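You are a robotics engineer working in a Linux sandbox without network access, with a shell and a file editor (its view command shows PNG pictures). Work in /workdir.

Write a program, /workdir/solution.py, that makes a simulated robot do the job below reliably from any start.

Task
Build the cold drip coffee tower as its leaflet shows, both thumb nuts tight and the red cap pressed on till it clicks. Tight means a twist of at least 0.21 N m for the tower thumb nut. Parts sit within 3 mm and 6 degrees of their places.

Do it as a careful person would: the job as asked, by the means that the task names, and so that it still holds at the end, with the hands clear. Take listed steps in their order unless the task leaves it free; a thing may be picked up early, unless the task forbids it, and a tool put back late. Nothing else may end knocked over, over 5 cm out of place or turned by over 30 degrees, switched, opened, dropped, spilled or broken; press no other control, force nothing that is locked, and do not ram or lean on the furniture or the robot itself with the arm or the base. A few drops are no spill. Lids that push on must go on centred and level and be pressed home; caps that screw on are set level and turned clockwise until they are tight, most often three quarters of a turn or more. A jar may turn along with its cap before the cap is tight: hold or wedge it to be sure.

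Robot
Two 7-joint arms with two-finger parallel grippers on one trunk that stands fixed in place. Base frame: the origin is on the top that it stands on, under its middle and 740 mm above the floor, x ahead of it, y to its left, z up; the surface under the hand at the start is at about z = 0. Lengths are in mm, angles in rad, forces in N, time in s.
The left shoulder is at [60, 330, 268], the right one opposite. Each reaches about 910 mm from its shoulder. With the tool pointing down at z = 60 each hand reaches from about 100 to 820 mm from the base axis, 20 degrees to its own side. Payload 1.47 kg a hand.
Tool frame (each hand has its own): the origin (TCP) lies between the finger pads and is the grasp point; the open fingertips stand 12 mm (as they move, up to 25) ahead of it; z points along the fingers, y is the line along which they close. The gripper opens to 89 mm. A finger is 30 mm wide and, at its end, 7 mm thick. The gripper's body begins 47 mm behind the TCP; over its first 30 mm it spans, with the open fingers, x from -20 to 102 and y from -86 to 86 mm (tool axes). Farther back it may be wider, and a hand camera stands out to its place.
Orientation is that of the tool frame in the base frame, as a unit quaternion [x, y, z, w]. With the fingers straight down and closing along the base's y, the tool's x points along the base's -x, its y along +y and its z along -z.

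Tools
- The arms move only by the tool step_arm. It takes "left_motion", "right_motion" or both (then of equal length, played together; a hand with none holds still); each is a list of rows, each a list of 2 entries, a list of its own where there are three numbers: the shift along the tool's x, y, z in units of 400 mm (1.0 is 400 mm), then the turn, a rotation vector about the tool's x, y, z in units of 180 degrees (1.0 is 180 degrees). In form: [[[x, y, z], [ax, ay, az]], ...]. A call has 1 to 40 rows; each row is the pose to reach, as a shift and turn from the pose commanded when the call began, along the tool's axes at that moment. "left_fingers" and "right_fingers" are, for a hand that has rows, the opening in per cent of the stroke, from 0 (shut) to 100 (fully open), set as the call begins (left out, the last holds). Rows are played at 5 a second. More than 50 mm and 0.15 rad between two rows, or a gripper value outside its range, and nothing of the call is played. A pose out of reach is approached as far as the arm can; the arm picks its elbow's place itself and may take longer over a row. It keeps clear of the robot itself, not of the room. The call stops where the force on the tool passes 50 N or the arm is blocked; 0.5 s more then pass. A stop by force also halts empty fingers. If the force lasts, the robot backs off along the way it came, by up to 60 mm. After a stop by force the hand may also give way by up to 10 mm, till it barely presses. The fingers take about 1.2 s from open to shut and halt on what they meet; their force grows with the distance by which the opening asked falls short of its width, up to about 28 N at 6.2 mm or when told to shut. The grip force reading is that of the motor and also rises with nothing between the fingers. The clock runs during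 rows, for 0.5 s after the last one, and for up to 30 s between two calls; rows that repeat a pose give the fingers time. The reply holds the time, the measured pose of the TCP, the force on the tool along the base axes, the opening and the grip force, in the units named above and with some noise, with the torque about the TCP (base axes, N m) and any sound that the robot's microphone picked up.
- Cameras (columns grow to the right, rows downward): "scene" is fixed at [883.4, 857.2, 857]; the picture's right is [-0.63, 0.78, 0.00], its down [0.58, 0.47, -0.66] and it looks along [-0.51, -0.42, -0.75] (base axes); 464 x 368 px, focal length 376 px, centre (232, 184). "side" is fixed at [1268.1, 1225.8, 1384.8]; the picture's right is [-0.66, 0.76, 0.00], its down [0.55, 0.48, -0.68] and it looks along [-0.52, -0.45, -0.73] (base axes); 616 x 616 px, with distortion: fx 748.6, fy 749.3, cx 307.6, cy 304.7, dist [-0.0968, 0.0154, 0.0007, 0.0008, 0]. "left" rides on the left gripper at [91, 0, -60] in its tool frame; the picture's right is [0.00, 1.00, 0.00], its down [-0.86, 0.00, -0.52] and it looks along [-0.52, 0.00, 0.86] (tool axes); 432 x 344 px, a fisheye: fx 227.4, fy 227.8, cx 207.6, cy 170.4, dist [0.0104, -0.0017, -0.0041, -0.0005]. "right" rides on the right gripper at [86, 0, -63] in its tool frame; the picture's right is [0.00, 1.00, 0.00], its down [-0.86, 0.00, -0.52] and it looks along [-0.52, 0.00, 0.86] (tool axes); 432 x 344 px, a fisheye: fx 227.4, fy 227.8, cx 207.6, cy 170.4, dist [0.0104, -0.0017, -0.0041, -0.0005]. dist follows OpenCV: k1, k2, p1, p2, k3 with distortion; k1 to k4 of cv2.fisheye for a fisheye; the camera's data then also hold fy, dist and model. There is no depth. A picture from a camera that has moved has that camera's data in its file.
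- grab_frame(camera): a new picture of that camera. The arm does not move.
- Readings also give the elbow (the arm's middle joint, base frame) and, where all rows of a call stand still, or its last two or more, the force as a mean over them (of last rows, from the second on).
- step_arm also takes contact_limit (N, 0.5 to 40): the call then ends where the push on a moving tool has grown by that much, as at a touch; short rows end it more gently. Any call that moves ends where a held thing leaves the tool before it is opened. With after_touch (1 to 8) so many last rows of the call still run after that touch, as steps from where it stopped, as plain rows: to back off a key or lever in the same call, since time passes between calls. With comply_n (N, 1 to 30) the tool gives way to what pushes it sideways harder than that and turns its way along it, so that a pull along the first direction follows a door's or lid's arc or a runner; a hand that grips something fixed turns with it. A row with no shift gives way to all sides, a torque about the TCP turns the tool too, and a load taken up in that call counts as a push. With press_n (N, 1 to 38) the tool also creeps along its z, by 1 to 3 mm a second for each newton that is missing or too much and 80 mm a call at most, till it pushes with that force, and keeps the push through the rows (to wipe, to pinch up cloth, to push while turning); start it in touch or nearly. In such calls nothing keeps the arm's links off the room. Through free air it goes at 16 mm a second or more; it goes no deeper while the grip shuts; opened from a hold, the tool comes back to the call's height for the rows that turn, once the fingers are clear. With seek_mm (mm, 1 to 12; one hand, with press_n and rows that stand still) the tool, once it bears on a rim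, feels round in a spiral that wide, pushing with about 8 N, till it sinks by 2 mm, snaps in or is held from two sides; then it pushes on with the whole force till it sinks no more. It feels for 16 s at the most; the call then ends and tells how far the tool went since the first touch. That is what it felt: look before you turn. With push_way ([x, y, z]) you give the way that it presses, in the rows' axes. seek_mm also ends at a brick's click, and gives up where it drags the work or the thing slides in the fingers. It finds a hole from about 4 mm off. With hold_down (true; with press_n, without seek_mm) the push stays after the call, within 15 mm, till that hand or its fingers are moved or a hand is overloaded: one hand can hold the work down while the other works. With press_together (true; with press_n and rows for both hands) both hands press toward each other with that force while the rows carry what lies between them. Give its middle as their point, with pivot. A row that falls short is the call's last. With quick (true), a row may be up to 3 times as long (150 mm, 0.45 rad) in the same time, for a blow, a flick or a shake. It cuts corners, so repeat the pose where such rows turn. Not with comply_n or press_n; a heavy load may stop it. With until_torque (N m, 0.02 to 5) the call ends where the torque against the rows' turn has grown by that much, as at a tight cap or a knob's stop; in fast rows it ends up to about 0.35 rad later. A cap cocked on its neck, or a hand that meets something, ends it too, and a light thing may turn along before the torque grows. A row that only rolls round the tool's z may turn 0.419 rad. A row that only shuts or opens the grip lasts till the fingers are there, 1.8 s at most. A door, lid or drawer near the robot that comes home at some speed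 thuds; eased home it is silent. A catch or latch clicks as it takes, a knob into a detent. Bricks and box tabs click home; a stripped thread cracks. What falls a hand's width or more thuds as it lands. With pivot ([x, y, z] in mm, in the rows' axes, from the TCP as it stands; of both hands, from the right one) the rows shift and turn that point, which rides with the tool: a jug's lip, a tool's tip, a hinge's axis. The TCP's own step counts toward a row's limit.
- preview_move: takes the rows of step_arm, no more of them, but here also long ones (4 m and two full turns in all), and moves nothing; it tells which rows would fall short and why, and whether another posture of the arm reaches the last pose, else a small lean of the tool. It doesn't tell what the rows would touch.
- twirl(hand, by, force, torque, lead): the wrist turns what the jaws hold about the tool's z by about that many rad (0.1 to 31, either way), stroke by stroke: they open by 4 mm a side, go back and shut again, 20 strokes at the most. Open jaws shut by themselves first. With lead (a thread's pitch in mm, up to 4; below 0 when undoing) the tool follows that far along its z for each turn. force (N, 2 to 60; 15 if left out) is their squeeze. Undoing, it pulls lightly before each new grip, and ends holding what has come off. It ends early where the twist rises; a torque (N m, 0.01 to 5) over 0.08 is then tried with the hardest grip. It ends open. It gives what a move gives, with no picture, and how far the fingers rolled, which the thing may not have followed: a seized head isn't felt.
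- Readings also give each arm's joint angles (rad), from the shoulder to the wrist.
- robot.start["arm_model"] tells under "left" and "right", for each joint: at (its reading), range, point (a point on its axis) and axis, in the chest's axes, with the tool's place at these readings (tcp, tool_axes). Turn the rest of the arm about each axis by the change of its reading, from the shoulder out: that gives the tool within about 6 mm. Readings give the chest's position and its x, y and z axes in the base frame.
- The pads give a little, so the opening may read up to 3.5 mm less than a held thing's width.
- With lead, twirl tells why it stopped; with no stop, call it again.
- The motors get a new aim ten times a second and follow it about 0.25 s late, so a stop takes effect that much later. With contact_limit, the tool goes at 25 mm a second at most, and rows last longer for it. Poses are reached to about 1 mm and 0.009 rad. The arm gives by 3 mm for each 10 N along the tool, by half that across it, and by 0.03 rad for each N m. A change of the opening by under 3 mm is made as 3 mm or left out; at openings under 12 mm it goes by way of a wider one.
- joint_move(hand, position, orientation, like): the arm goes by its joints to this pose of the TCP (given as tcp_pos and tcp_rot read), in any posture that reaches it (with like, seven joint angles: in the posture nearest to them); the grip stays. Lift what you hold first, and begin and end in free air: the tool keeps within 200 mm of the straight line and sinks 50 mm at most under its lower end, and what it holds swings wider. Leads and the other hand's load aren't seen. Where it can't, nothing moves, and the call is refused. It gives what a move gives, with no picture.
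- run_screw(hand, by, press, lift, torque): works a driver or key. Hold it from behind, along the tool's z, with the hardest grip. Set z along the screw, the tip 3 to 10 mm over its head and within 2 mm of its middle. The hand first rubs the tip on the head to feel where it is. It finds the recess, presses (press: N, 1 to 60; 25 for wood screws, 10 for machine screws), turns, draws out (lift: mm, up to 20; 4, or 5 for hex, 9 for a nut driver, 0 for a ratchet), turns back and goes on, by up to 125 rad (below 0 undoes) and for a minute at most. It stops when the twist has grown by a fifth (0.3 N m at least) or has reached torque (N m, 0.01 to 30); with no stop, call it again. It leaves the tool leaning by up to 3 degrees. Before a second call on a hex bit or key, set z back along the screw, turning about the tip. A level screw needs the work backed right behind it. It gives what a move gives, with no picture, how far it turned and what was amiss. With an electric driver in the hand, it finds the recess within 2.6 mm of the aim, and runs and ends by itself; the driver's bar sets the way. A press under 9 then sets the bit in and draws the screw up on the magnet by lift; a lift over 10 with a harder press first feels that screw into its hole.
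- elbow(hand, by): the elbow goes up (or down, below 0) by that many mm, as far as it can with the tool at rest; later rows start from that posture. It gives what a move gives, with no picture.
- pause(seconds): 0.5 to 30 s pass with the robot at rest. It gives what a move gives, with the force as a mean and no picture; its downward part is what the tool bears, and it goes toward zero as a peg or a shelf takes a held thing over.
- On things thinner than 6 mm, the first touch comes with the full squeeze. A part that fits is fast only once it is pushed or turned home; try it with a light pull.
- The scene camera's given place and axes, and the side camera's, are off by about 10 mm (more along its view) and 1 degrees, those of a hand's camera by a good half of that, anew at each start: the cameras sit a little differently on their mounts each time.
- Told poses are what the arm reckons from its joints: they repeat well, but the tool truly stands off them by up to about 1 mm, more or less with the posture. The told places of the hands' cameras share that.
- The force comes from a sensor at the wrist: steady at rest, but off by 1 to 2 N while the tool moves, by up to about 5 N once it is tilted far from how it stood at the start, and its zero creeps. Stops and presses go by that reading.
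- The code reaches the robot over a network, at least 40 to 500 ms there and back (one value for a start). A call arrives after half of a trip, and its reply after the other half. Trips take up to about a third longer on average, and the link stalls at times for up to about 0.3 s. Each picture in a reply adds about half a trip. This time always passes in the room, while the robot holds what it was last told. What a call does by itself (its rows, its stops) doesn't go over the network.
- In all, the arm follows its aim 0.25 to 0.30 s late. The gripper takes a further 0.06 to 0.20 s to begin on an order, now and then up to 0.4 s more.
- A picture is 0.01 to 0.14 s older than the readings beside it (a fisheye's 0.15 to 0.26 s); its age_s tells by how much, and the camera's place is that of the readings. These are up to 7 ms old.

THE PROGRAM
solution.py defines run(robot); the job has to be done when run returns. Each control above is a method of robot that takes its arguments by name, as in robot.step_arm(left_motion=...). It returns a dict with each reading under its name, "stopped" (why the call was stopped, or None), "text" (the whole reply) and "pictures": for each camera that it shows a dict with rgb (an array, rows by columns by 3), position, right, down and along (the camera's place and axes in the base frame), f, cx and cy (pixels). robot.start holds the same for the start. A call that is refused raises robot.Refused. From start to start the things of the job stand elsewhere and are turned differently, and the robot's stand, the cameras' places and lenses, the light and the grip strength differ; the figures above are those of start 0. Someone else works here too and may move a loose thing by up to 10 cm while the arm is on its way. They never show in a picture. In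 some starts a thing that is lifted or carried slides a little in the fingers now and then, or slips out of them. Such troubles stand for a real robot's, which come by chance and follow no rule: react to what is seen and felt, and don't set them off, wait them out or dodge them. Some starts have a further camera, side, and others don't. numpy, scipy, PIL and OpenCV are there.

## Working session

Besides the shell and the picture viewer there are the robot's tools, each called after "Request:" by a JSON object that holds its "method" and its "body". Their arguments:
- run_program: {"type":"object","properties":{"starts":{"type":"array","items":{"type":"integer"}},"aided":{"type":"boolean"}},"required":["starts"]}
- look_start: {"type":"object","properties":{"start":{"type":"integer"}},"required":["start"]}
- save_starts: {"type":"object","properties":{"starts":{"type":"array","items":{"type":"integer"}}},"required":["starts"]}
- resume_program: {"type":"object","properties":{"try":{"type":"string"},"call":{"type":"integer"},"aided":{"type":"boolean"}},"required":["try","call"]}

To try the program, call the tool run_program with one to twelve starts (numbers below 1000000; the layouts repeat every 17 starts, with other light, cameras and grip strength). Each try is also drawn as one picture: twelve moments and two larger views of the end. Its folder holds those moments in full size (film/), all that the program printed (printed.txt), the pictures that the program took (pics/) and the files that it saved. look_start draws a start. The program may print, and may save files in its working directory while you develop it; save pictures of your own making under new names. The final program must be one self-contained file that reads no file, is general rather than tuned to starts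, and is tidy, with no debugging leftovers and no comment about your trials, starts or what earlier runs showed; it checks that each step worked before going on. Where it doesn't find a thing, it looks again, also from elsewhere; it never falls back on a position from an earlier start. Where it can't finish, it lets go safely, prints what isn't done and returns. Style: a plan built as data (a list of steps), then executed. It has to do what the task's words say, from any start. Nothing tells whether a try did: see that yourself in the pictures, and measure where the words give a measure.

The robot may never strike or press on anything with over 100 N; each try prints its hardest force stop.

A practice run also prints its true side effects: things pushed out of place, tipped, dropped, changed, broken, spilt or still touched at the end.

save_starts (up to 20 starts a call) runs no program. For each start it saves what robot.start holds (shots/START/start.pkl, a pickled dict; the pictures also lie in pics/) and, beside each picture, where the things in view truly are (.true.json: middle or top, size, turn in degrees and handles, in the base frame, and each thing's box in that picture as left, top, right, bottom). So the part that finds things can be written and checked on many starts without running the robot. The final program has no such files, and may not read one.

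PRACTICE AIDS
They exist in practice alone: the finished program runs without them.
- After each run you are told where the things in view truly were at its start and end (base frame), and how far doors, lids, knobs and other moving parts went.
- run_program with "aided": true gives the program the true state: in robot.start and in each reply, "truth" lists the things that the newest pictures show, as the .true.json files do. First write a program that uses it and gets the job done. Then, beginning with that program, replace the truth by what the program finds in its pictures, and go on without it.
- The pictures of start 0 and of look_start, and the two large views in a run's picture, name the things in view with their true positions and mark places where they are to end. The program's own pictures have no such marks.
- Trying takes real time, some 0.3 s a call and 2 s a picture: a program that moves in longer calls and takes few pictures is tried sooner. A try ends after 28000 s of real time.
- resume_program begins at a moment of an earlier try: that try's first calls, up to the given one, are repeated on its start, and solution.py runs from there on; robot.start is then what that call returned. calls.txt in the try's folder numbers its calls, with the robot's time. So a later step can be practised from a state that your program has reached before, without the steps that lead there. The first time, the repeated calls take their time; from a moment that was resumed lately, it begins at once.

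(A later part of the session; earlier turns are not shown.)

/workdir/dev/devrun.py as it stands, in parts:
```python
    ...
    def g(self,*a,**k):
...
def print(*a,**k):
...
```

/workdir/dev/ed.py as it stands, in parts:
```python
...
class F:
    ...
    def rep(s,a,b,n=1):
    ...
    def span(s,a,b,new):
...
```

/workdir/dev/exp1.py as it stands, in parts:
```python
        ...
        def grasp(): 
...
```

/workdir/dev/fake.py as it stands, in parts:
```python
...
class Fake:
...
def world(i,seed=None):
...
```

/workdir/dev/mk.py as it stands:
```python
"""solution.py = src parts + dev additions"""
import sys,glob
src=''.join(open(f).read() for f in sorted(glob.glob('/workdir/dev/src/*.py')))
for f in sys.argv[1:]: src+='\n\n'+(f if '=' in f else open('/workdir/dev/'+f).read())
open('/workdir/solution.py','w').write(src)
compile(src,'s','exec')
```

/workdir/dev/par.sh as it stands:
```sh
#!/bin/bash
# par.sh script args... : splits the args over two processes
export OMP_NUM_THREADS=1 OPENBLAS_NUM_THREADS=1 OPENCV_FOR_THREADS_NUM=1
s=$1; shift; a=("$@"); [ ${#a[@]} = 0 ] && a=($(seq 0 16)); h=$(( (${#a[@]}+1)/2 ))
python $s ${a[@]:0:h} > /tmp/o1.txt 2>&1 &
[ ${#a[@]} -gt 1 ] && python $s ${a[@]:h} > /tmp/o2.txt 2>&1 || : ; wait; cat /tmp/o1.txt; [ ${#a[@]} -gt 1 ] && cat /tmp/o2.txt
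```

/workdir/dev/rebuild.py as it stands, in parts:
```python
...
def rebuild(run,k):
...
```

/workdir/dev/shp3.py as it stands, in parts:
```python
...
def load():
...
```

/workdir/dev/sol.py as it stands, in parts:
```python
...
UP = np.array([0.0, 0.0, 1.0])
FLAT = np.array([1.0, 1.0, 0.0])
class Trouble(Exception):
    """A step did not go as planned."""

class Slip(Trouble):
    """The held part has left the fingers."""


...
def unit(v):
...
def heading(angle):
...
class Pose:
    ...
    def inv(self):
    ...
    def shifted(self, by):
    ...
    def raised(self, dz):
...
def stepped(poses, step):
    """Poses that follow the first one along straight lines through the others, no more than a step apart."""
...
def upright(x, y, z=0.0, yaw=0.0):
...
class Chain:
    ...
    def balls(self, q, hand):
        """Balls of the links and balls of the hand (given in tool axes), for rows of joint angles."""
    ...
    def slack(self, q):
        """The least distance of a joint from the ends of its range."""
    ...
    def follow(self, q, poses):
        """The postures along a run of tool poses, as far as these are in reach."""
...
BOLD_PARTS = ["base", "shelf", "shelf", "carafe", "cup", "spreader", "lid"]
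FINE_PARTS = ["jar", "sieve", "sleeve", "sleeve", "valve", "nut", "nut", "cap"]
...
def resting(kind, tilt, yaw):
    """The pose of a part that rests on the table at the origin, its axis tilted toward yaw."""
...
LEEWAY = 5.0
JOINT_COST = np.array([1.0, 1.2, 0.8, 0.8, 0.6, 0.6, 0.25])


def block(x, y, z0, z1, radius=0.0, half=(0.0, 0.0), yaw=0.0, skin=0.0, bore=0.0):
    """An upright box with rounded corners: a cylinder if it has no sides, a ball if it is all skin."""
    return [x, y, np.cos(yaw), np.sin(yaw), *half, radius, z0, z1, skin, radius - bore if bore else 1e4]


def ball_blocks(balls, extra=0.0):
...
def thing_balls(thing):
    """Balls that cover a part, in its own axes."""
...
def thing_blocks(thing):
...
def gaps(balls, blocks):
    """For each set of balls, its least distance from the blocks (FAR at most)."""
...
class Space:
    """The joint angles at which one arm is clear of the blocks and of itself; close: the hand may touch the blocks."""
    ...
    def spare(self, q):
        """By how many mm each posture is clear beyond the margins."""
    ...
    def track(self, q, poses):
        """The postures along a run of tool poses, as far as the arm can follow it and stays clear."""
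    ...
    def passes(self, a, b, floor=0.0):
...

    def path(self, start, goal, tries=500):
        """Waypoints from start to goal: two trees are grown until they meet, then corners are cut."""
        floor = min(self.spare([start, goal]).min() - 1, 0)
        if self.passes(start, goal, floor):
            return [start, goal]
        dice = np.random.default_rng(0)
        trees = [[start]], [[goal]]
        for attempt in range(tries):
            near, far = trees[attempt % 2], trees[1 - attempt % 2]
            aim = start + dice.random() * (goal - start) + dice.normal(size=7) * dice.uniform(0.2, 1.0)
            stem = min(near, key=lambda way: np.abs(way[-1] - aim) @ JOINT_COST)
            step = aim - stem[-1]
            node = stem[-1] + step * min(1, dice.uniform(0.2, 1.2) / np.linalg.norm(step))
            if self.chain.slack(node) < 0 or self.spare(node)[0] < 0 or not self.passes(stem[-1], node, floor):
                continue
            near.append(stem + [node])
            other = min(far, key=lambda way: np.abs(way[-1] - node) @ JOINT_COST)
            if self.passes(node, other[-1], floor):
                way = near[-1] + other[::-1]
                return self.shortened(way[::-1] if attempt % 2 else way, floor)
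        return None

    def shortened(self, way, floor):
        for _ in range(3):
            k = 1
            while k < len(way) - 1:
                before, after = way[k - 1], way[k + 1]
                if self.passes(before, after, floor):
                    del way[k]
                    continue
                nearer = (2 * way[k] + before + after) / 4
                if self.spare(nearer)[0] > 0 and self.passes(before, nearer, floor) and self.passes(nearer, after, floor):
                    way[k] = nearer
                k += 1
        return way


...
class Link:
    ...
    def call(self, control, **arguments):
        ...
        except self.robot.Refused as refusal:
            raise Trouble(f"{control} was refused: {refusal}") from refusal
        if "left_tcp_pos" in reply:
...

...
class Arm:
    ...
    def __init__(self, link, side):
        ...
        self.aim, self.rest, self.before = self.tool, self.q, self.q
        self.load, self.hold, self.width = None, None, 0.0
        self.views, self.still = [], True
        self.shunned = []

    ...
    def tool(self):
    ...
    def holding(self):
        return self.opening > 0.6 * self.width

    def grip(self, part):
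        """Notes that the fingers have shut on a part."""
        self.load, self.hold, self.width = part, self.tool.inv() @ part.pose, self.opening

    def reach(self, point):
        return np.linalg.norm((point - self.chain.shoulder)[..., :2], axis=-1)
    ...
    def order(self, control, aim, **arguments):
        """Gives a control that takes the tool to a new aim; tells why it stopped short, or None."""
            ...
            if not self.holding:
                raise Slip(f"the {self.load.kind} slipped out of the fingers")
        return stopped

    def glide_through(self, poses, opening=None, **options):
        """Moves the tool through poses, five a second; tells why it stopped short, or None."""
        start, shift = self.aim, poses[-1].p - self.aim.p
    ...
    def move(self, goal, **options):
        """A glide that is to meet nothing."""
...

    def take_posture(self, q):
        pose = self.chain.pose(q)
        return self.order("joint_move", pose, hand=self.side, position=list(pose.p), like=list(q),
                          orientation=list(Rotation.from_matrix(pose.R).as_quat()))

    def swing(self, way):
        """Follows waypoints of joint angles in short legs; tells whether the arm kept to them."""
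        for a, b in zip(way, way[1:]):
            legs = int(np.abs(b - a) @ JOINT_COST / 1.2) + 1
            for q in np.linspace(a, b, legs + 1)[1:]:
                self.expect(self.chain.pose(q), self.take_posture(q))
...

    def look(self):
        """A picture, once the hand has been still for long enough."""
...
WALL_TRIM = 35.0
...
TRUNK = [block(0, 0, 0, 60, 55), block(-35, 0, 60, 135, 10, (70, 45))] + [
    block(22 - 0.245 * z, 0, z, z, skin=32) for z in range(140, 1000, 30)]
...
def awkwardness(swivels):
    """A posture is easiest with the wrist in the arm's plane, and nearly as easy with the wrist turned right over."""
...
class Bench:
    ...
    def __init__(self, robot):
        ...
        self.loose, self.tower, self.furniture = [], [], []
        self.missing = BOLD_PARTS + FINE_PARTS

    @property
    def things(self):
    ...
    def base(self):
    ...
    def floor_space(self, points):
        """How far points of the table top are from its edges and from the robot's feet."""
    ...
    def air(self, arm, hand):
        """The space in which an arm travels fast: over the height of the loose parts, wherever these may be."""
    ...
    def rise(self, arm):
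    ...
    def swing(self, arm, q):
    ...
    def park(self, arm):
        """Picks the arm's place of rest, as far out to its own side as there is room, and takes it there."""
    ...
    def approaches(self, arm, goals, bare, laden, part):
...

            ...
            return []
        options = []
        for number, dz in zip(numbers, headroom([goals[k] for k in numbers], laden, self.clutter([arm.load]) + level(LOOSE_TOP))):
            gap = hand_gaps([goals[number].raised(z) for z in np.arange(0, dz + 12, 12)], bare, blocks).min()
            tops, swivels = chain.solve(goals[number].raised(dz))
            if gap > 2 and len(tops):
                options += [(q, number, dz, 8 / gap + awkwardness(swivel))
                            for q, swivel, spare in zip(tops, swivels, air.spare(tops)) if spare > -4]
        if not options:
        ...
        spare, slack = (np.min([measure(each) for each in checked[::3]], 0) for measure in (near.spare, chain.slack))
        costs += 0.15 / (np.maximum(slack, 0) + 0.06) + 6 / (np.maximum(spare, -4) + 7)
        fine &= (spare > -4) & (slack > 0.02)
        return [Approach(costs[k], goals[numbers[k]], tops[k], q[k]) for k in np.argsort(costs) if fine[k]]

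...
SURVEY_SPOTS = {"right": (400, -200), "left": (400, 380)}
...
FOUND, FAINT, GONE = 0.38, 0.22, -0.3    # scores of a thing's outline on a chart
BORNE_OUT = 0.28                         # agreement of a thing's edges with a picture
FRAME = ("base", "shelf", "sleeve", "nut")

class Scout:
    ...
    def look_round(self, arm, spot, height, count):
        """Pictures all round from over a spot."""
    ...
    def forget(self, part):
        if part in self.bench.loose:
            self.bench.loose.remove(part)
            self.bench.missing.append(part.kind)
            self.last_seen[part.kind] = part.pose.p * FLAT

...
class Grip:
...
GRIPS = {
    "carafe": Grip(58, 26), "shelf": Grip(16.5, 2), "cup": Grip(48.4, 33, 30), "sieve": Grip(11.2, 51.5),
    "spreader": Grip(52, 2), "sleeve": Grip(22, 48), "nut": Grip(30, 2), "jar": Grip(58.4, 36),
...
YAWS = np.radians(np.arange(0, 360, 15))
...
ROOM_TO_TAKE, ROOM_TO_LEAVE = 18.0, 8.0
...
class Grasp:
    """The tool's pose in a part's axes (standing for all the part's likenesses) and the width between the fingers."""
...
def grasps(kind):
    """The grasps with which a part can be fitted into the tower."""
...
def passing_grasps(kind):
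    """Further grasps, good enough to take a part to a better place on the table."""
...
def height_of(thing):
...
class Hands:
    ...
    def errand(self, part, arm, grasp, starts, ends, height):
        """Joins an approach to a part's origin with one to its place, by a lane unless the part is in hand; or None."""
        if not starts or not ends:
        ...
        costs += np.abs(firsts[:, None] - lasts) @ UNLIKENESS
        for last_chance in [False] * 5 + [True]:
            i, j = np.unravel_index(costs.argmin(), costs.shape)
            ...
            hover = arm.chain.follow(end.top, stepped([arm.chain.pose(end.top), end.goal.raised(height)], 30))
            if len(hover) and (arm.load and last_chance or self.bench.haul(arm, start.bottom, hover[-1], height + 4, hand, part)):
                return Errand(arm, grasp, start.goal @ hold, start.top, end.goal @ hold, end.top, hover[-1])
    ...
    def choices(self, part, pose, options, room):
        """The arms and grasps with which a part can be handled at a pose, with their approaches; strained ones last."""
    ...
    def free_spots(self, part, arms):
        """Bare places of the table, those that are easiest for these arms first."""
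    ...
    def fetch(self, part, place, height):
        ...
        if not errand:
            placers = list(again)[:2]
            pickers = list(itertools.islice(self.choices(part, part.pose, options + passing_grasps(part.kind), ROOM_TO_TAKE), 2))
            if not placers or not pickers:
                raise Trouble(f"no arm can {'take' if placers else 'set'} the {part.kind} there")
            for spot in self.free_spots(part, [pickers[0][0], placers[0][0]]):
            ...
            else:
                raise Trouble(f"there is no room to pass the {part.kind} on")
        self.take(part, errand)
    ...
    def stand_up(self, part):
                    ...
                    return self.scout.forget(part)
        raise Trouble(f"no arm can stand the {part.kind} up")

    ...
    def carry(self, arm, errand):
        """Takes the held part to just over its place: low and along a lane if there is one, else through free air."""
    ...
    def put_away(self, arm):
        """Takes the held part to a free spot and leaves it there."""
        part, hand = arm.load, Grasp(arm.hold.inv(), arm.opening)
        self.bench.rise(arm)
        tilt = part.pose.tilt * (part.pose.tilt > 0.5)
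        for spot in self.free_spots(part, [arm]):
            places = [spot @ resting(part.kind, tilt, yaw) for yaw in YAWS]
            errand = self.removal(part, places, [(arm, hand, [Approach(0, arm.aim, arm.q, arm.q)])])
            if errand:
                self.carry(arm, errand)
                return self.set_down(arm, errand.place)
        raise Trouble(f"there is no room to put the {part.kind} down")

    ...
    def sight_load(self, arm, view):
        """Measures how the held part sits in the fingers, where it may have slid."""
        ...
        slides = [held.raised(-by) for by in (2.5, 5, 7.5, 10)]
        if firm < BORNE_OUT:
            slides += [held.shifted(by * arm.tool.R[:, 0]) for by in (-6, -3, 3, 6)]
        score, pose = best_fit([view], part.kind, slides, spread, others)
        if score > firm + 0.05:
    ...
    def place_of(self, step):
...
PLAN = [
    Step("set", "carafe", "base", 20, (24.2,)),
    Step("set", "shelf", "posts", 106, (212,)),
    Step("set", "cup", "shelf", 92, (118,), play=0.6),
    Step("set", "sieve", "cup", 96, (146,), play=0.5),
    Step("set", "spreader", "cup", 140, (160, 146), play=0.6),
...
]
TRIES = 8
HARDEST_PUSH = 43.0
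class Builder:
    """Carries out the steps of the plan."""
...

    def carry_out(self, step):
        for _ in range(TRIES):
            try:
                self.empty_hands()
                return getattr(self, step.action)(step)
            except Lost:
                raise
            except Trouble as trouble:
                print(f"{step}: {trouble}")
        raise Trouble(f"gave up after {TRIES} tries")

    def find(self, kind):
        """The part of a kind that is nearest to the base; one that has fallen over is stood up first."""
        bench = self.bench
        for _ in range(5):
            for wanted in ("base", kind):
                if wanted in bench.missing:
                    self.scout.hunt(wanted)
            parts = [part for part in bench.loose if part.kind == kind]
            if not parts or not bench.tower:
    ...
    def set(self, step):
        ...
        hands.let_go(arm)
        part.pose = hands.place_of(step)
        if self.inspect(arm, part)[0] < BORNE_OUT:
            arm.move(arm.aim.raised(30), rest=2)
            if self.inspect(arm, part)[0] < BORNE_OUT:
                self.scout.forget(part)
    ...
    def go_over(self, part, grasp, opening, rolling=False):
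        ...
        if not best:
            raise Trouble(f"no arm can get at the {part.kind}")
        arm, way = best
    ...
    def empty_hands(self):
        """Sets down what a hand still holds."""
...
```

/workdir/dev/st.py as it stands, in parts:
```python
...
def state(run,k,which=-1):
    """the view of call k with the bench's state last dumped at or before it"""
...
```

```bash
cd /workdir/dev && cp -r src old/src_029 && cat ed.py && cat fake2.py | head -40 && python - <<'E'
from ed import F
with F('50_arm') as f:
    f.rep('''        self.load, self.hold, self.width = None, None, 0.0
''','''        self.load, self.hold, self.width, self.rest_tilt = None, None, 0.0, 0.0
''')
    f.rep("self.opening > 0.6 * self.width","self.opening > 0.4 * self.width")
    f.rep('''        self.load, self.hold, self.width = part, self.tool.inv() @ part.pose, self.opening
''','''        self.load, self.hold, self.width = part, self.tool.inv() @ part.pose, self.opening
        self.rest_tilt = part.pose.tilt * (part.pose.tilt > 0.5)
''')
    f.rep('''                raise Slip(f"the {self.load.kind} slipped out of the fingers")
''','''                raise Slip(f"the {self.load.kind} slipped out of the fingers")
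            if abs(self.opening - self.width) > 2.2:
                self.width = self.opening
                raise Trouble(f"the {self.load.kind} has slid in the fingers")
''')
    f.span("    def take_posture(self, q):","    def swing(self, way):",'''    def take_posture(self, q):
        """Goes to a posture nearby by the joints or, if that is refused, through the tool's poses on the way."""
        pose = self.chain.pose(q)
        try:
            return self.order("joint_move", pose, hand=self.side, position=list(pose.p), like=list(q),
                              orientation=list(Rotation.from_matrix(pose.R).as_quat()))
        except Refusal:
            return self.glide_through(stepped([self.aim] + [self.chain.pose(each) for each in np.linspace(self.q, q, 7)[1:]], 35))

''')
    f.rep('''            raise Trouble(f"{control} was refused''','''            raise Refusal(f"{control} was refused''')
with F('00_head') as f:
    f.rep('''class Slip(Trouble):''','''class Refusal(Trouble):
    """The robot does not carry out a call."""


class Slip(Trouble):''')
with F('70_build') as f:
    f.rep('"sieve": Grip(11.2, 51.5)','"sieve": Grip(11.2, 52.5)')
    f.rep('''        part, hand = arm.load, Grasp(arm.hold.inv(), arm.opening)
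        self.bench.rise(arm)
        tilt = part.pose.tilt * (part.pose.tilt > 0.5)
        for spot in self.free_spots(part, [arm]):
            places = [spot @ resting(part.kind, tilt, yaw) for yaw in YAWS]
''','''        self.bench.rise(arm)
        self.sight_load(arm, arm.look())
        self.bench.rise(arm)
        part, hand = arm.load, Grasp(arm.hold.inv(), arm.opening)
        for spot in self.free_spots(part, [arm]):
            places = [spot @ resting(part.kind, arm.rest_tilt, yaw) for yaw in YAWS]
''')
    f.rep('''        if firm < BORNE_OUT:
            slides += [held.shifted(by * arm.tool.R[:, 0]) for by in (-6, -3, 3, 6)]
''','''        if firm < CONVINCING:
            slides += [held.raised(-by) for by in np.arange(13, height_of(part) - arm.tool.p[2] + 25, 3)]
            slides += [held.shifted(by * arm.tool.R[:, 0]) for by in (-6, -3, 3, 6)]
''')
with F('60_scout') as f:
    f.rep('''BORNE_OUT = 0.28                         # agreement of a thing's edges with a picture
''','''BORNE_OUT, CONVINCING = 0.28, 0.42       # agreement of a thing's edges with a picture
''')
with F('80_plan') as f:
    f.rep('''        bench.loose.remove(part)
        bench.tower.append(part)
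''','''        part.pose = hands.place_of(step)
        bench.loose.remove(part)
        bench.tower.append(part)
''')
E
cat > dbg3.py <<'E'
from rebuild import *
from st import state
np.set_printoptions(precision=1,suppress=True,linewidth=200)
for run,k in (('029_start188',78),('029_start188',85)):
    F,b,B,H=rebuild(run,k); v,tower,loose,load,d=state(run,k); arm=B.arms[0]; arm.load.pose=arm.tool@arm.hold
    print(arm.hold.p, H.sight_load(arm,v), arm.hold.p, arm.load.pose.p, np.degrees(arm.load.pose.tilt))
E
python dbg3.py
```

```text
"""tiny edit helpers"""
class F:
    def __init__(s,name): s.p=f'/workdir/dev/src/{name}.py'; s.s=open(s.p).read()
    def rep(s,a,b,n=1):
        assert s.s.count(a)==n,(s.s.count(a),a); s.s=s.s.replace(a,b); return s
    def span(s,a,b,new):
        assert s.s.count(a)==1,(s.s.count(a),a); i=s.s.index(a); j=s.s.index(b,i+1) if b else len(s.s); s.s=s.s[:i]+new+s.s[j:]; return s
    def __enter__(s): return s
    def __exit__(s,t,*a):
        if t is None: open(s.p,'w').write(s.s)
"""feasibility of standing fallen parts up"""
from fake import *
def setup(i):
    F=Fake(i); b=Builder(F); B=b.bench; (cx,cy,w,h,a),leaf,T=world(i)
    B.top=block(cx,cy,0,0,half=(w,h),yaw=a); B.room=[block(*upright(cx,cy,0,a)([0,h+1000-WALL_TRIM,0])[:2],0,2000,half=(3000,1000),yaw=a)]; B.furniture=[leaf]
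    B.tower=[t for t in T if t.kind=='base']; B.loose=[t for t in T if t.kind!='base']; B.missing=[]
    for arm in B.arms[::-1]: B.park(arm)
    H=b.hands; b.scout.measure=lambda *a:None; H.confirm=lambda *a:None; H.sight_load=lambda *a:1
    for arm in B.arms: arm.look=lambda:None
    return F,b,B,H
def trial(seed):
    R=np.random.default_rng(seed); F,b,B,H=setup(seed%17); kinds=['sieve','valve','sleeve','cup','cap','jar','carafe','sleeve','valve','-nut','-lid','-spreader','-cap']
    kind=kinds[seed%13]; inv=kind[0]=='-'; kind=kind.strip('-')
    for st in PLAN:
        if st.kind==kind: break
        if st.action=='set':
            p=[p for p in B.loose if p.kind==st.kind][0]; B.loose.remove(p); p.pose=H.place_of(st); B.tower.append(p)
    t=[p for p in B.loose if p.kind==kind][0]; old=t.pose
    for _ in range(300):
        t.pose=upright(*(old.p[:2]+R.uniform()*(B.base.pose.p-old.p)[:2]+R.normal(size=2)*50))@resting(kind,np.pi if inv else SIDE_TILTS[kind],R.uniform(-3.2,3.2)); bl=thing_balls(t); P=np.column_stack([t.pose(bl[:,:3]),bl[:,3]])
        if gaps([P],[x for u in B.things if u is not t for x in thing_blocks(u)])[0]>8 and (B.floor_space(P[:,:3]*FLAT)-P[:,3]).min()>10: break
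    notes=[f'{seed} {kind} {t.pose.p[:2].round()} gap {gaps([P],[x for u in B.things if u is not t for x in thing_blocks(u)])[0]:.0f}']; take=H.take; t0=time.time(); got=[]
    def tk(part,e):
        F.width=e.grasp.width; got.append(e); j=F.jm; take(part,e)
        notes.append(f"{e.arm.side[0]} {np.degrees(np.arcsin((e.origin@e.grasp.tool).R[2,0])):.0f}>{np.degrees(np.arcsin((e.place@e.grasp.tool).R[2,0])):.0f} tilt{np.degrees(e.place.tilt):.0f} lift{e.place(np.vstack(pieces(kind)))[:,2].min():.0f} jm{F.jm-j}")
    H.take=tk; b.scout.forget=lambda p:None
    try:
        for _ in range(4):
            H.stand_up(t); e=got[-1]; t.pose=e.place.raised(-e.place(np.vstack(pieces(kind)))[:,2].min())
            if t.pose.tilt<.1: break
    except Trouble as e: notes.append(f'[[{e}]]')
    print(*notes,f'cpu {time.time()-t0:.0f}',sep=' | ',flush=True)
if __name__=='__main__':
    for a in sys.argv[1:]: trial(int(a))
[-0.5 -0.  46.3] 0.6095786578502818 [-0.2  0.6 68.8] [350.6 310.5  21.2] 0.2876772298154943
[-0.5 -0.1 46.3] 0.6039968442788164 [ 1.1 -0.2 67.6] [ 201.1 -101.     1.1] 0.0893170952690081
```

```bash
cd /workdir/dev && python - <<'E'
from ed import F
with F('40_space') as f:
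    f.span("    def path(self, start, goal, tries=500):","    def shortened(self, way, floor):",'''    def exits(self, q):
        """Ways from a posture along straight lines of the tool, which lead out of a narrow place."""
        pose = self.chain.pose(q)
        tracks = [self.track(q, [pose.shifted(60 * k * way) for k in range(1, 7)])
                  for way in [UP] + [heading(angle) for angle in np.arange(8) * np.pi / 4]]
        return [[q]] + [[q, *track[:count]] for track in tracks for count in range(2, len(track) + 1, 2)]

    def path(self, start, goal, tries=500):
        """Waypoints from start to goal: two trees are grown until they meet, then corners are cut."""
        floor = min(self.spare([start, goal]).min() - 1, 0)
        if self.passes(start, goal, floor):
            return [start, goal]
        trees = self.exits(start), self.exits(goal)
        pairs = sorted(itertools.product(*trees), key=lambda pair: joint_length(pair[0] + pair[1][::-1]))
        for out, back in pairs[1:60]:
            if self.passes(out[-1], back[-1], floor):
                return self.shortened(out + back[::-1], floor)
        for attempt in range(tries):
            near, far = trees[attempt % 2], trees[1 - attempt % 2]
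            aim = start + DICE.random() * (goal - start) + DICE.normal(size=7) * DICE.uniform(0.2, 1.0)
            stem = min(near, key=lambda way: np.abs(way[-1] - aim) @ JOINT_COST)
            step = aim - stem[-1]
            node = stem[-1] + step * min(1, DICE.uniform(0.2, 1.2) / np.linalg.norm(step))
            if self.chain.slack(node) < 0 or self.spare(node)[0] < 0 or not self.passes(stem[-1], node, floor):
                continue
            near.append(stem + [node])
            other = min(far, key=lambda way: np.abs(way[-1] - node) @ JOINT_COST)
            if self.passes(node, other[-1], floor):
                way = near[-1] + other[::-1]
                return self.shortened(way[::-1] if attempt % 2 else way, floor)
        return None

''')
    f.rep('''JOINT_COST = np.array([1.0, 1.2, 0.8, 0.8, 0.6, 0.6, 0.25])

''','''JOINT_COST = np.array([1.0, 1.2, 0.8, 0.8, 0.6, 0.6, 0.25])
DICE = np.random.default_rng(0)


def joint_length(way):
    return (np.abs(np.diff(way, axis=0)) @ JOINT_COST).sum()

''')
E
cat > dbg2.py <<'E'
from rebuild import *
np.set_printoptions(precision=2,suppress=True,linewidth=200)
F,b,B,H=rebuild('029_start194',228)
arm=B.arms[1]; air=B.air(arm,arm.hand())
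for q in ([ 1.08,  0.26,  0.68,  2.03, -0.21,  0.91, -1.9 ],[ 1.08,  0.26,  0.68,  2.03, -0.21,  0.91, -1.2 ],[ 0.8 ,  0.59,  1.21,  1.9 , -0.81,  1.28, -0.73]):
    t=time.time(); w=air.path(arm.q,np.array(q)); print(time.time()-t,air.spare(np.array(q)),len(air.exits(np.array(q))))
    for x in w or []: print(x,arm.chain.pose(x).p)
E
python dbg2.py
```

```text
1.9335753917694092 [5.84] 1
[-1.02 -0.22  0.02  1.58  0.    1.79 -0.  ] [ 264.51 -649.67  467.85]
[ 0.95 -0.13  0.2   2.53 -0.09  0.59 -1.35] [240.78  44.47 132.58]
[ 0.94  0.1   0.79  2.16 -0.25  1.01 -1.82] [ 23.66 116.68 157.24]
[ 1.08  0.26  0.68  2.03 -0.21  0.91 -1.9 ] [-15.67 170.23 146.85]
3.4149582386016846 [5.84] 1
4.555495262145996 [6.79] 3
[-1.02 -0.22  0.02  1.58  0.    1.79 -0.  ] [ 264.51 -649.67  467.85]
[-0.15 -0.72  1.16  2.7  -0.33  1.11 -0.46] [ 322.19 -223.8   190.38]
[ 0.71  0.25  1.12  1.73  0.1   1.47 -0.26] [-76.33 117.87 285.81]
[ 0.76  0.44  1.2   1.82 -0.45  1.38 -0.57] [-25.99 143.07 205.58]
[ 0.8   0.59  1.21  1.9  -0.81  1.28 -0.73] [-18.23 168.26 148.52]
```

```bash
cd /workdir/dev && cat > dbg2.py <<'E'
from rebuild import *
np.set_printoptions(precision=1,suppress=True,linewidth=200)
F,b,B,H=rebuild('029_start194',228)
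arm=B.arms[1]; air=B.air(arm,arm.hand()); q=np.array([ 1.08,  0.26,  0.68,  2.03, -0.21,  0.91, -1.2 ]); pose=arm.chain.pose(q)
links,hand=arm.chain.balls(q[None],air.hand); print(links[0,6:]); print('left elbow',B.arms[0].chain.balls(B.arms[0].q[None],air.hand)[0][0,5:14])
for way in [UP] + [heading(angle) for angle in np.arange(8) * np.pi / 4]:
    Q=arm.chain.follow(q,[pose.shifted(30*k*way) for k in range(1,11)]); L,Hh=arm.chain.balls(Q,air.hand)
    print(way,air.spare(Q),'trunk',gaps(L[:,2:],TRUNK)[:4],gaps(Hh,TRUNK)[:4])
E
python dbg2.py
```

```text
[[  82.8 -287.   451.7   48. ]
 [  81.8 -270.   494.4   50. ]
 [  71.9 -242.6  525.4   52. ]
 [  63.5 -217.5  544.4   52. ]
 [ 138.3 -203.7  532.2   50. ]
 [ 135.2 -152.8  536.1   48. ]
 [ 110.7 -101.1  536.1   50. ]
 [  63.7  -74.2  528.5   48. ]
 [  48.3  -40.9  502.    42. ]
 [  42.6   -5.3  474.6   44. ]
 [  64.8   34.9  450.5   44. ]
 [  75.3   75.6  423.2   38. ]
 [  59.1  111.3  393.4   42. ]
 [   1.7   93.8  393.5   46. ]
 [  -4.5  130.7  388.8   46. ]
 [ -16.   168.   379.1   48. ]
 [ -15.9  168.5  328.1   42. ]]
left elbow [[ 46.3 302.7 389.9  56. ]
 [ 27.5 302.5 453.3  48. ]
 [ 28.8 298.  499.   50. ]
 [ 45.1 301.  538.2  52. ]
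 [ 61.2 308.  565.7  52. ]
 [  7.2 362.8 565.   50. ]
 [ 23.4 387.1 607.   48. ]
 [ 59.8 403.2 648.1  50. ]
 [111.2 398.4 666.3  48. ]]
[0. 0. 1.] [  9.4   5.4   6.2  -5.7 -19.4 -23.1 -22.6 -28.5 -31.7 -31. ] trunk [44.3 47.6 51.5 55.8] [46.9 48.3 50.2 52.7]
[1. 0. 0.] [-15.1 -31.4 -40.5 -40.4 -34.7 -20.2  -5.8  -3.    7.4  23.6] trunk [57.3 60.  60.  60. ] [52.9 60.  60.  60. ]
[0.7 0.7 0. ] [ -24.1  -53.9  -83.5 -112.2 -118.1 -113.4  -86.5  -89.1  -65.2] trunk [60. 60. 60. 60.] [60. 60. 60. 60.]
[0. 1. 0.] [ -14.6  -39.   -64.5  -87.   -94.5 -113.9] trunk [60. 60. 60. 60.] [60. 60. 60. 60.]
[-0.7  0.7  0. ] [  4.1 -10.1 -15.6 -21.3 -24.2 -41.8 -71.8] trunk [49.4 44.  41.7 39.8] [60. 60. 60. 60.]
[-1.  0.  0.] [ 11.6   4.8 -12.1 -28.5 -44.2 -56.6 -61.4 -78.6 -73.6 -86.7] trunk [ 29.6  22.8   5.9 -10.5] [48.  58.1 59.3 60. ]
[-0.7 -0.7  0. ] [ -4.5 -32.2 -58.7 -77.9 -70.4 -74.3 -64.4 -43.9 -20.2   4. ] trunk [ 13.5 -14.2 -40.7 -59.9] [26.1 13.7  0.7 -0.6]
[-0. -1.  0.] [ -1.2 -29.2 -50.5 -53.  -59.4 -57.4 -51.3 -43.4 -31.   -7.1] trunk [ 16.9  -4.2 -17.2 -19.7] [ 16.8 -11.2 -32.5 -35. ]
[ 0.7 -0.7  0. ] [  7.1   2.4 -16.  -12.6   0.3  -4.4   1.   16.3  24.4  24.4] trunk [36.1 36.2 41.6 51.3] [30.2 20.4  2.   5.4]
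```

```bash
cd /workdir/dev && cat > fake3.py <<'E'
"""random layouts drawn from the pooled ones, through the real retry loop"""
from fake import *
import io,contextlib
POOL={}
for i in range(17):
    (cx,cy,w,h,a),leaf,T=world(i); tb=upright(cx,cy,0,a)
    for t in T: POOL.setdefault(t.kind,[]).append(tb.inv()(t.pose.p))
def layout(seed,B):
    R=np.random.default_rng(seed); (cx,cy,w,h,a),leaf,T=world(seed%17); tb=upright(cx,cy,0,a)
    B.top=block(cx,cy,0,0,half=(w,h),yaw=a); B.room=[block(*tb([0,h+1000-WALL_TRIM,0])[:2],0,2000,half=(3000,1000),yaw=a)]; B.furniture=[leaf]; B.tower=[]; B.loose=[]
    for t in T:
        for _ in range(2000):
            if seed<1000: t.pose=upright(*(t.pose.p[:2]+R.normal(size=2)),0,t.pose.yaw+R.normal()*.01); break
            P=POOL[t.kind]; t.pose=upright(*tb(P[R.integers(len(P))]+R.normal(size=3)*(20 if t.kind=='base' else 35))[:2],0,R.uniform(-3.2,3.2)); bl=thing_balls(t); P=np.column_stack([t.pose(bl[:,:3]),bl[:,3]])
            reach=min(arm.reach(t.pose.p) for arm in B.arms)
            if gaps([P],[x for u in B.things for x in thing_blocks(u)])[0]>28 and (B.floor_space(P[:,:3]*FLAT)-P[:,3]).min()>(28 if t.kind!='base' else 45) and reach<(640 if t.kind!='base' else 520) and (t.kind!='base' or reach>200 and np.hypot(*t.pose.p[:2])>190): break
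        (B.tower if t.kind=='base' else B.loose).append(t)
def prepare(seed):
    F=Fake(seed%17); b=Builder(F); B=b.bench; notes=[]
    for arm in B.arms[::-1]:
        arm.look=lambda:None; assert len(b.scout.look_round(arm,SURVEY_SPOTS[arm.side],420,4))==4; arm.rest=arm.q
    layout(seed,B)
    for arm in B.arms[::-1]: B.park(arm)
    B.missing=[]
    H=b.hands; sol.fit=lambda *a,**k:[]; b.scout.measure=lambda *a:None; H.confirm=lambda *a:None; b.scout.follow_tower=lambda v:1; H.sight_load=lambda *a:1; b.scout.forget=lambda p:None
    b.inspect=lambda arm,part,lows=0:(1,part.pose if part.kind!='nut' or not F.tight else upright(*part.pose.p[:2],196))
    H.lower=lambda arm,goal,level:(arm.move(goal),0)[1]
    take=H.take; carry=H.carry
    def tk(part,e): F.width=e.grasp.width; g=e.grasp.tool; notes.append(f"{'f'*int(e.above[5]<0)}{e.arm.side[0].upper()}{'' if abs(g.R[2,0])<.01 else f'{g.R[2,0]:+.1f}'}"); return take(part,e)
    def cr(arm,*a):
        n=F.jm; carry(arm,*a)
        if F.jm>n: notes[-1]+=f's{F.jm-n}'
        if arm.q[5]<0: notes[-1]+='f'
    H.take=tk; H.carry=cr
    return F,b,B,H,notes
_path=Space.path
def path(s,a,b,**k):
    t=time.time(); w=_path(s,a,b,**k)
    if w is None or len(w)>2:
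        with open(f'/tmp/paths_{os.getpid()}.pkl','ab') as f: pickle.dump((s,a,b,w,time.time()-t),f)
    return w
import os
Space.path=path
def skip(B,H,st):
    if st.action=='set':
        p=[p for p in B.loose if p.kind==st.kind][0]; B.loose.remove(p); p.pose=H.place_of(st); B.tower.append(p)
def simulate(seed,until=None):
    F,b,B,H,notes=prepare(seed); out=[]; t0=time.time(); bad=0
    for k,st in enumerate(PLAN):
        if k==until: return F,b,B,H
        notes.clear(); F.width=30*(st.action=='tighten'); F.strokes=0; F.tight=False; s=io.StringIO()
        try:
            with contextlib.redirect_stdout(s): b.carry_out(st)
            if s.getvalue(): out.append(f"{k}:{st.kind}({'/'.join(l.split(': ')[1][:28] for l in s.getvalue().splitlines())})")
        except Trouble as e:
            bad+=1; P=[p.pose.p[:2].round() for p in B.loose if p.kind==st.kind]
            out.append(f"[[{k}:{st} {P}: {'/'.join(dict.fromkeys(l.split(': ')[1][:36] for l in s.getvalue().splitlines()))}]]")
            for arm in B.arms: arm.load=None; F.q[arm.side]=arm.rest; B.link.call('pause',seconds=0); arm.aim=arm.tool
            skip(B,H,st)
    print('FAIL' if bad else 'ok',seed,B.base.pose.p[:2].round(),*out,f'| {F.t:.0f}s odd {getattr(F,"odd",0)} cpu {time.time()-t0:.0f}',flush=True)
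if __name__=='__main__':
    for a in sys.argv[1:]: simulate(int(a))
E
cat S.py; rm -f /tmp/paths_*; time ./par.sh fake3.py $(seq 1000 1033)
```

```text
"""loads the source parts as one module"""
import glob,sys,types,os
src=''.join(open(f).read() for f in sorted(glob.glob('/workdir/dev/src/*.py')))
if open('/workdir/dev/sol.py').read()!=src:
    tmp=f'/workdir/dev/sol.{os.getpid()}'; open(tmp,'w').write(src); os.replace(tmp,'/workdir/dev/sol.py')
sys.path.insert(0,'/workdir/dev')
from sol import *
import sol, pickle
np.set_printoptions(precision=2, suppress=True, linewidth=200)
def start(i): return pickle.load(open(f'/workdir/shots/{i}/start.pkl','rb'))
def chains(s): 
    ch=Pose(np.array(s['chest position']),np.eye(3))
    return {h:Chain(s['arm_model'][h],ch) for h in HANDS}
Still running in the background as job /tmp/bash_jobs.1000/38ba22b7d4f9 (pid 9296).
```

```bash
tail -n 36 /tmp/bash_jobs.1000/38ba22b7d4f9/stdout | cut -c1-420; cat /tmp/bash_jobs.1000/38ba22b7d4f9/stderr
```

```text
    ch=Pose(np.array(s['chest position']),np.eye(3))
    return {h:Chain(s['arm_model'][h],ch) for h in HANDS}
ok 1000 [281. 282.] | 733s odd 0 cpu 56
ok 1001 [313. 280.] | 742s odd 0 cpu 34
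ok 1002 [269. 273.] | 785s odd 1 cpu 84
ok 1003 [437. 317.] | 614s odd 0 cpu 57
ok 1004 [331. 384.] | 631s odd 1 cpu 60
ok 1005 [431. 528.] | 641s odd 0 cpu 59
ok 1006 [303. 216.] | 688s odd 0 cpu 55
ok 1007 [333. 373.] | 652s odd 0 cpu 61
ok 1008 [216. 129.] | 653s odd 0 cpu 80
ok 1009 [322. 409.] | 658s odd 0 cpu 64
ok 1010 [298. 105.] | 682s odd 0 cpu 71
ok 1011 [295. 292.] | 701s odd 0 cpu 57
ok 1012 [304. 383.] | 649s odd 0 cpu 72
ok 1013 [217.  -6.] | 735s odd 1 cpu 72
ok 1014 [331. 218.] | 706s odd 0 cpu 59
ok 1015 [328. 253.] | 683s odd 0 cpu 73
ok 1016 [270. 269.] | 770s odd 0 cpu 51
ok 1017 [261. 256.] | 762s odd 1 cpu 74
ok 1018 [269. 307.] | 784s odd 0 cpu 61
ok 1019 [436. 330.] | 635s odd 0 cpu 65
ok 1020 [310. 285.] | 713s odd 0 cpu 65
ok 1021 [274. 286.] | 779s odd 0 cpu 62
ok 1022 [258. 274.] | 752s odd 0 cpu 133
ok 1023 [315. 251.] | 689s odd 1 cpu 61
ok 1024 [417. 332.] | 633s odd 0 cpu 56
ok 1025 [246. 180.] | 721s odd 0 cpu 129
ok 1026 [274. 313.] | 758s odd 0 cpu 80
ok 1027 [303. 151.] | 678s odd 0 cpu 85
ok 1028 [284. 396.] | 724s odd 0 cpu 62
ok 1029 [262. 413.] | 701s odd 0 cpu 59
ok 1030 [210.  -5.] | 649s odd 0 cpu 42
ok 1031 [325. 227.] | 698s odd 0 cpu 33
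ok 1032 [359. 466.] | 645s odd 0 cpu 28
ok 1033 [271. 201.] | 676s odd 0 cpu 46

real	19m11.718s
user	35m52.881s
sys	0m33.025s
```

```bash
cd /workdir/dev && cat > paths.py <<'E'
from rebuild import *
import glob
P=[]
for f in sorted(glob.glob('/tmp/paths_*.pkl')):
    with open(f,'rb') as h:
        try:
            while 1: P.append(pickle.load(h))
        except EOFError: pass
F,b,B,H=rebuild('029_start194',228); arm=B.arms[1]; air=B.air(arm,arm.hand()); part=[p for p in B.loose if p.kind=='shelf'][0]
hard=[]
for a,g,ways in H.choices(part,part.pose,grasps('shelf')+passing_grasps('shelf'),18):
    hard.append((B.air(a,a.hand()),a.q,ways[0].top,None,0))
def freed(s,q,along):
    for _ in range(20):
        spare=s.spare(q+0.02*np.eye(8,7,-1))
        if spare[0]>3: return q
        slope=(spare[1:]-spare[0])/0.02
        push=slope/JOINT_COST**2; push-=along*(push@along)
        push*=(9-spare[0])/max(push@slope,1e-6)
        q=np.clip(q+push*min(1,0.25/(np.abs(push)@JOINT_COST+1e-9)),s.chain.low+.03,s.chain.high-.03)
    return None
def bend(s,a,b,floor,depth):
    if s.passes(a,b,floor): return [a,b]
    if not depth: return None
    q=np.linspace(a,b,14)[2:-2]; m=freed(s,q[s.spare(q).argmin()],unit(b-a))
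    first=m is not None and bend(s,a,m,floor,depth-1); second=first and bend(s,m,b,floor,depth-1)
    return first+second[1:] if second else None
def path2(s,a,b,tries=40):
    floor=min(s.spare([a,b]).min()-1,0); R=np.random.default_rng(0)
    w=bend(s,a,b,floor,5)
    for k in range(tries):
        if w: break
        m=freed(s,np.clip(a+R.uniform(.2,.8)*(b-a)+R.normal(size=7)*R.uniform(.2,.8),s.chain.low+.03,s.chain.high-.03),unit(b-a))
        first=m is not None and bend(s,a,m,floor,4); second=first and bend(s,m,b,floor,4)
        w=first+second[1:] if second else None
    return s.shortened(w,floor) if w else None
if __name__=='__main__':
    print(len(P),'none',sum(p[3] is None for p in P),'time',np.percentile([p[4] for p in P],[50,90,99,100]))
    sel=sorted(P,key=lambda p:-p[4])[:15]+P[::25]
    for name,S in(('hard',hard),('rec',sel)):
        for s,a,b,w,t in S:
            if name=='hard': t=time.time(); w=s.path(a,b); t=time.time()-t
            t2=time.time(); w2=path2(s,a,b); t2=time.time()-t2
            print(name,f'{joint_length([a,b]):.1f}: {joint_length(w) if w else 0:.1f} {t:.1f}s vs {joint_length(w2) if w2 else 0:.1f} {t2:.1f}s',end=' | ')
        print()
E
timeout 560 python paths.py
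```

```text
325 none 0 time [0.58 0.94 2.06 3.54]
hard 4.7: 0.0 3.3s vs 5.1 0.2s | hard 8.4: 9.3 1.1s vs 8.8 0.3s | hard 4.5: 0.0 2.7s vs 5.0 0.2s | hard 7.4: 0.0 1.7s vs 10.2 0.4s | hard 6.4: 12.0 0.7s vs 8.9 1.8s | hard 7.3: 8.7 1.5s vs 9.4 0.3s | hard 6.2: 6.5 1.6s vs 6.3 0.1s | hard 8.2: 0.0 1.7s vs 9.5 0.5s | hard 5.0: 0.0 3.3s vs 5.4 0.3s | hard 5.0: 0.0 1.6s vs 10.9 1.0s | hard 5.5: 6.2 0.4s vs 5.6 0.1s | hard 8.3: 0.0 2.3s vs 9.0 0.2s | hard 7.8: 8.8 1.2s vs 8.2 0.3s | hard 7.2: 0.0 2.6s vs 0.0 4.1s | hard 8.5: 10.0 0.4s vs 9.0 0.2s | hard 6.3: 9.7 2.0s vs 10.1 3.4s | hard 8.2: 9.9 1.9s vs 8.5 0.2s | hard 6.8: 7.3 0.4s vs 6.8 0.3s | 
rec 4.9: 5.2 3.5s vs 5.6 0.4s | rec 10.0: 11.6 2.8s vs 10.7 1.4s | rec 10.3: 11.0 2.2s vs 10.4 0.1s | rec 7.6: 7.8 2.1s vs 7.8 0.3s | rec 9.6: 10.3 2.0s vs 9.6 0.3s | rec 6.4: 7.7 1.9s vs 7.9 0.6s | rec 6.9: 8.7 1.8s vs 8.3 0.3s | rec 7.0: 8.2 1.7s vs 7.6 0.3s | rec 11.1: 11.5 1.6s vs 11.3 0.2s | rec 5.6: 6.6 1.5s vs 5.8 0.6s | rec 5.9: 6.8 1.5s vs 6.6 0.5s | rec 7.3: 9.5 1.4s vs 7.7 0.4s | rec 7.2: 8.4 1.4s vs 7.3 0.2s | rec 10.2: 11.7 1.3s vs 10.4 0.3s | rec 6.0: 6.5 1.3s vs 6.1 0.2s | rec 6.2: 7.7 1.1s vs 6.6 0.2s | rec 4.0: 4.1 0.6s vs 4.0 0.1s | rec 3.6: 4.7 0.5s vs 3.9 0.1s | rec 7.2: 7.8 1.1s vs 7.3 0.2s | rec 1.8: 2.2 0.5s vs 2.0 0.3s | rec 5.6: 6.2 0.6s vs 5.6 0.1s | rec 6.1: 6.2 0.8s vs 6.1 0.2s | rec 5.0: 5.4 0.5s vs 5.0 0.2s | rec 6.3: 6.9 0.6s vs 6.4 0.2s | rec 10.2: 11.7 1.3s vs 10.4 0.3s | rec 1.4: 1.8 0.4s vs 1.4 0.0s | rec 2.5: 2.9 0.6s vs 2.5 0.0s | rec 1.6: 3.1 0.4s vs 2.4 0.3s | 
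```

```bash
cd /workdir/dev && python - <<'E'
from ed import F
with F('40_space') as f:
    f.span("    def exits(self, q):","    def shortened(self, way, floor):",'''    def freed(self, q, along):
        """A clear posture near this one, reached by sliding across the direction of travel; or None."""
        for _ in range(20):
            q = np.clip(q, self.chain.low + 0.03, self.chain.high - 0.03)
            spare, *nudged = self.spare(q + 0.02 * np.eye(8, 7, -1))
            if spare > 3:
                return q
            slope = (np.array(nudged) - spare) / 0.02
            push = slope / JOINT_COST ** 2
            push -= along * (push @ along)
            push *= (9 - spare) / max(push @ slope, 1e-6)
            q = q + push * 0.25 / max(np.abs(push) @ JOINT_COST, 0.25)
        return None

    def bent(self, a, b, floor, depth, via=None):
        """Waypoints of the line from a to b, bent out of what is in its way at the worst place or at via; or None."""
        if via is None:
            if self.passes(a, b, floor):
                return [a, b]
            line = np.linspace(a, b, 14)[2:-2]
            via = line[self.spare(line).argmin()]
        via = self.freed(via, unit(b - a)) if depth else None
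        first = via is not None and self.bent(a, via, floor, depth - 1)
        second = first and self.bent(via, b, floor, depth - 1)
        return first + second[1:] if second else None

    def path(self, start, goal):
        """Waypoints from start to goal, by the direct line or else by a chance detour; or None."""
        floor = min(self.spare([start, goal]).min() - 1, 0)
        detours = [start + DICE.uniform(0.2, 0.8) * (goal - start) + DICE.normal(size=7) * size for size in np.linspace(0.2, 1, 60)]
        way = next(filter(None, (self.bent(start, goal, floor, 5, via) for via in [None] + detours)), None)
        return way and self.shortened(way, floor)

''')
    f.rep('''DICE = np.random.default_rng(0)


def joint_length(way):
    return (np.abs(np.diff(way, axis=0)) @ JOINT_COST).sum()

''','''DICE = np.random.default_rng(0)

''')
with F('00_head') as f:
    f.rep('''class Slip(Trouble):''','''class Cramped(Trouble):
    """No way has been found that leaves the usual room."""


class Slip(Trouble):''')
with F('55_bench') as f:
    f.rep('''        self.missing = BOLD_PARTS + FINE_PARTS
''','''        self.missing = BOLD_PARTS + FINE_PARTS
        self.cramped = False    # whether narrower ways have to do
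''')
    f.rep('''            if gap > 2 and len(tops):
                options += [(q, number, dz, 8 / gap + awkwardness(swivel))
                            for q, swivel, spare in zip(tops, swivels, air.spare(tops)) if spare > -4]''','''            if gap > least_gap and len(tops):
                options += [(q, number, dz, 8 / gap + awkwardness(swivel))
                            for q, swivel, spare in zip(tops, swivels, air.spare(tops)) if spare > least_spare]''')
    f.rep('''        options = []
        for number, dz in''','''        options, (least_gap, least_spare) = [], (0.5, -10) if self.cramped else (2, -4)
        for number, dz in''')
    f.rep("6 / (np.maximum(spare, -4) + 7)\n        fine &= (spare > -4)","6 / np.maximum(spare + 7, 1)\n        fine &= (spare > least_spare)")
with F('70_build') as f:
    f.rep('''by a lane unless the part is in hand; or None."""''','''by a lane unless nothing else is left; or None."""''')
    f.rep("for last_chance in [False] * 5 + [True]:","for by_air in [False] * 5 + [arm.load or self.bench.cramped]:")
    f.rep("(arm.load and last_chance or self.bench.haul","(by_air or self.bench.haul")
    f.rep('''            placers = list(again)[:2]
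            pickers = list(itertools.islice(self.choices(part, part.pose, options + passing_grasps(part.kind), ROOM_TO_TAKE), 2))
            if not placers or not pickers:
                raise Trouble(''','''            few = 5 if self.bench.cramped else 2
            placers = list(again)[:few]
            pickers = list(itertools.islice(self.choices(part, part.pose, options + passing_grasps(part.kind), ROOM_TO_TAKE), few))
            if not placers or not pickers:
                raise Cramped(''')
    f.rep('raise Trouble(f"there is no room to pass','raise Cramped(f"there is no room to pass')
    f.rep('raise Trouble(f"no arm can stand','raise Cramped(f"no arm can stand')
    f.rep('raise Trouble(f"there is no room to put','raise Cramped(f"there is no room to put')
with F('80_plan') as f:
    f.rep('raise Trouble(f"no arm can get at','raise Cramped(f"no arm can get at')
    f.span("    def carry_out(self, step):","    def find(self, kind):",'''    def carry_out(self, step):
        """Tries a step till it works; where room is short, by narrower ways and then by those that have failed before."""
        bench = self.bench
        bench.cramped = False
        for _ in range(TRIES):
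            try:
                self.empty_hands()
                return getattr(self, step.action)(step)
            except Lost:
                raise
            except Trouble as trouble:
                print(f"{step}: {trouble}")
                if isinstance(trouble, Cramped):
                    for arm in bench.arms if bench.cramped else []:
                        arm.shunned.clear()
                    bench.cramped = True
        raise Trouble(f"gave up after {TRIES} tries")

''')
    f.rep("TRIES = 8","TRIES = 10")
E
sed -i 's/^_path=Space.path/_path=Space.path; KEEP=0/; s/if w is None or len(w)>2:/if KEEP and (w is None or len(w)>2):/' fake3.py
time ./par.sh fake3.py 7 24 41 58 2 19 13 30 5 10 3 11 | cut -c1-400
```

```text
ok 7 [531. 228.] | 687s odd 0 cpu 51
ok 24 [532. 228.] | 682s odd 0 cpu 71
ok 41 [530. 228.] | 720s odd 0 cpu 44
ok 58 [530. 228.] | 675s odd 0 cpu 41
ok 2 [303. 313.] | 741s odd 0 cpu 33
ok 19 [303. 315.] | 721s odd 0 cpu 29
ok 13 [408. 294.] | 637s odd 0 cpu 38
ok 30 [408. 298.] | 634s odd 0 cpu 37
ok 5 [312. 114.] | 693s odd 0 cpu 46
ok 10 [194.   1.] | 698s odd 0 cpu 42
ok 3 [274. 323.] | 799s odd 0 cpu 34
ok 11 [281. 325.] | 756s odd 0 cpu 35
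real	4m30.089s
user	8m9.703s
sys	0m11.179s
```

```bash
cd /workdir && python dev/mk.py rec.py devrun.py
```

```text
(no output)
```

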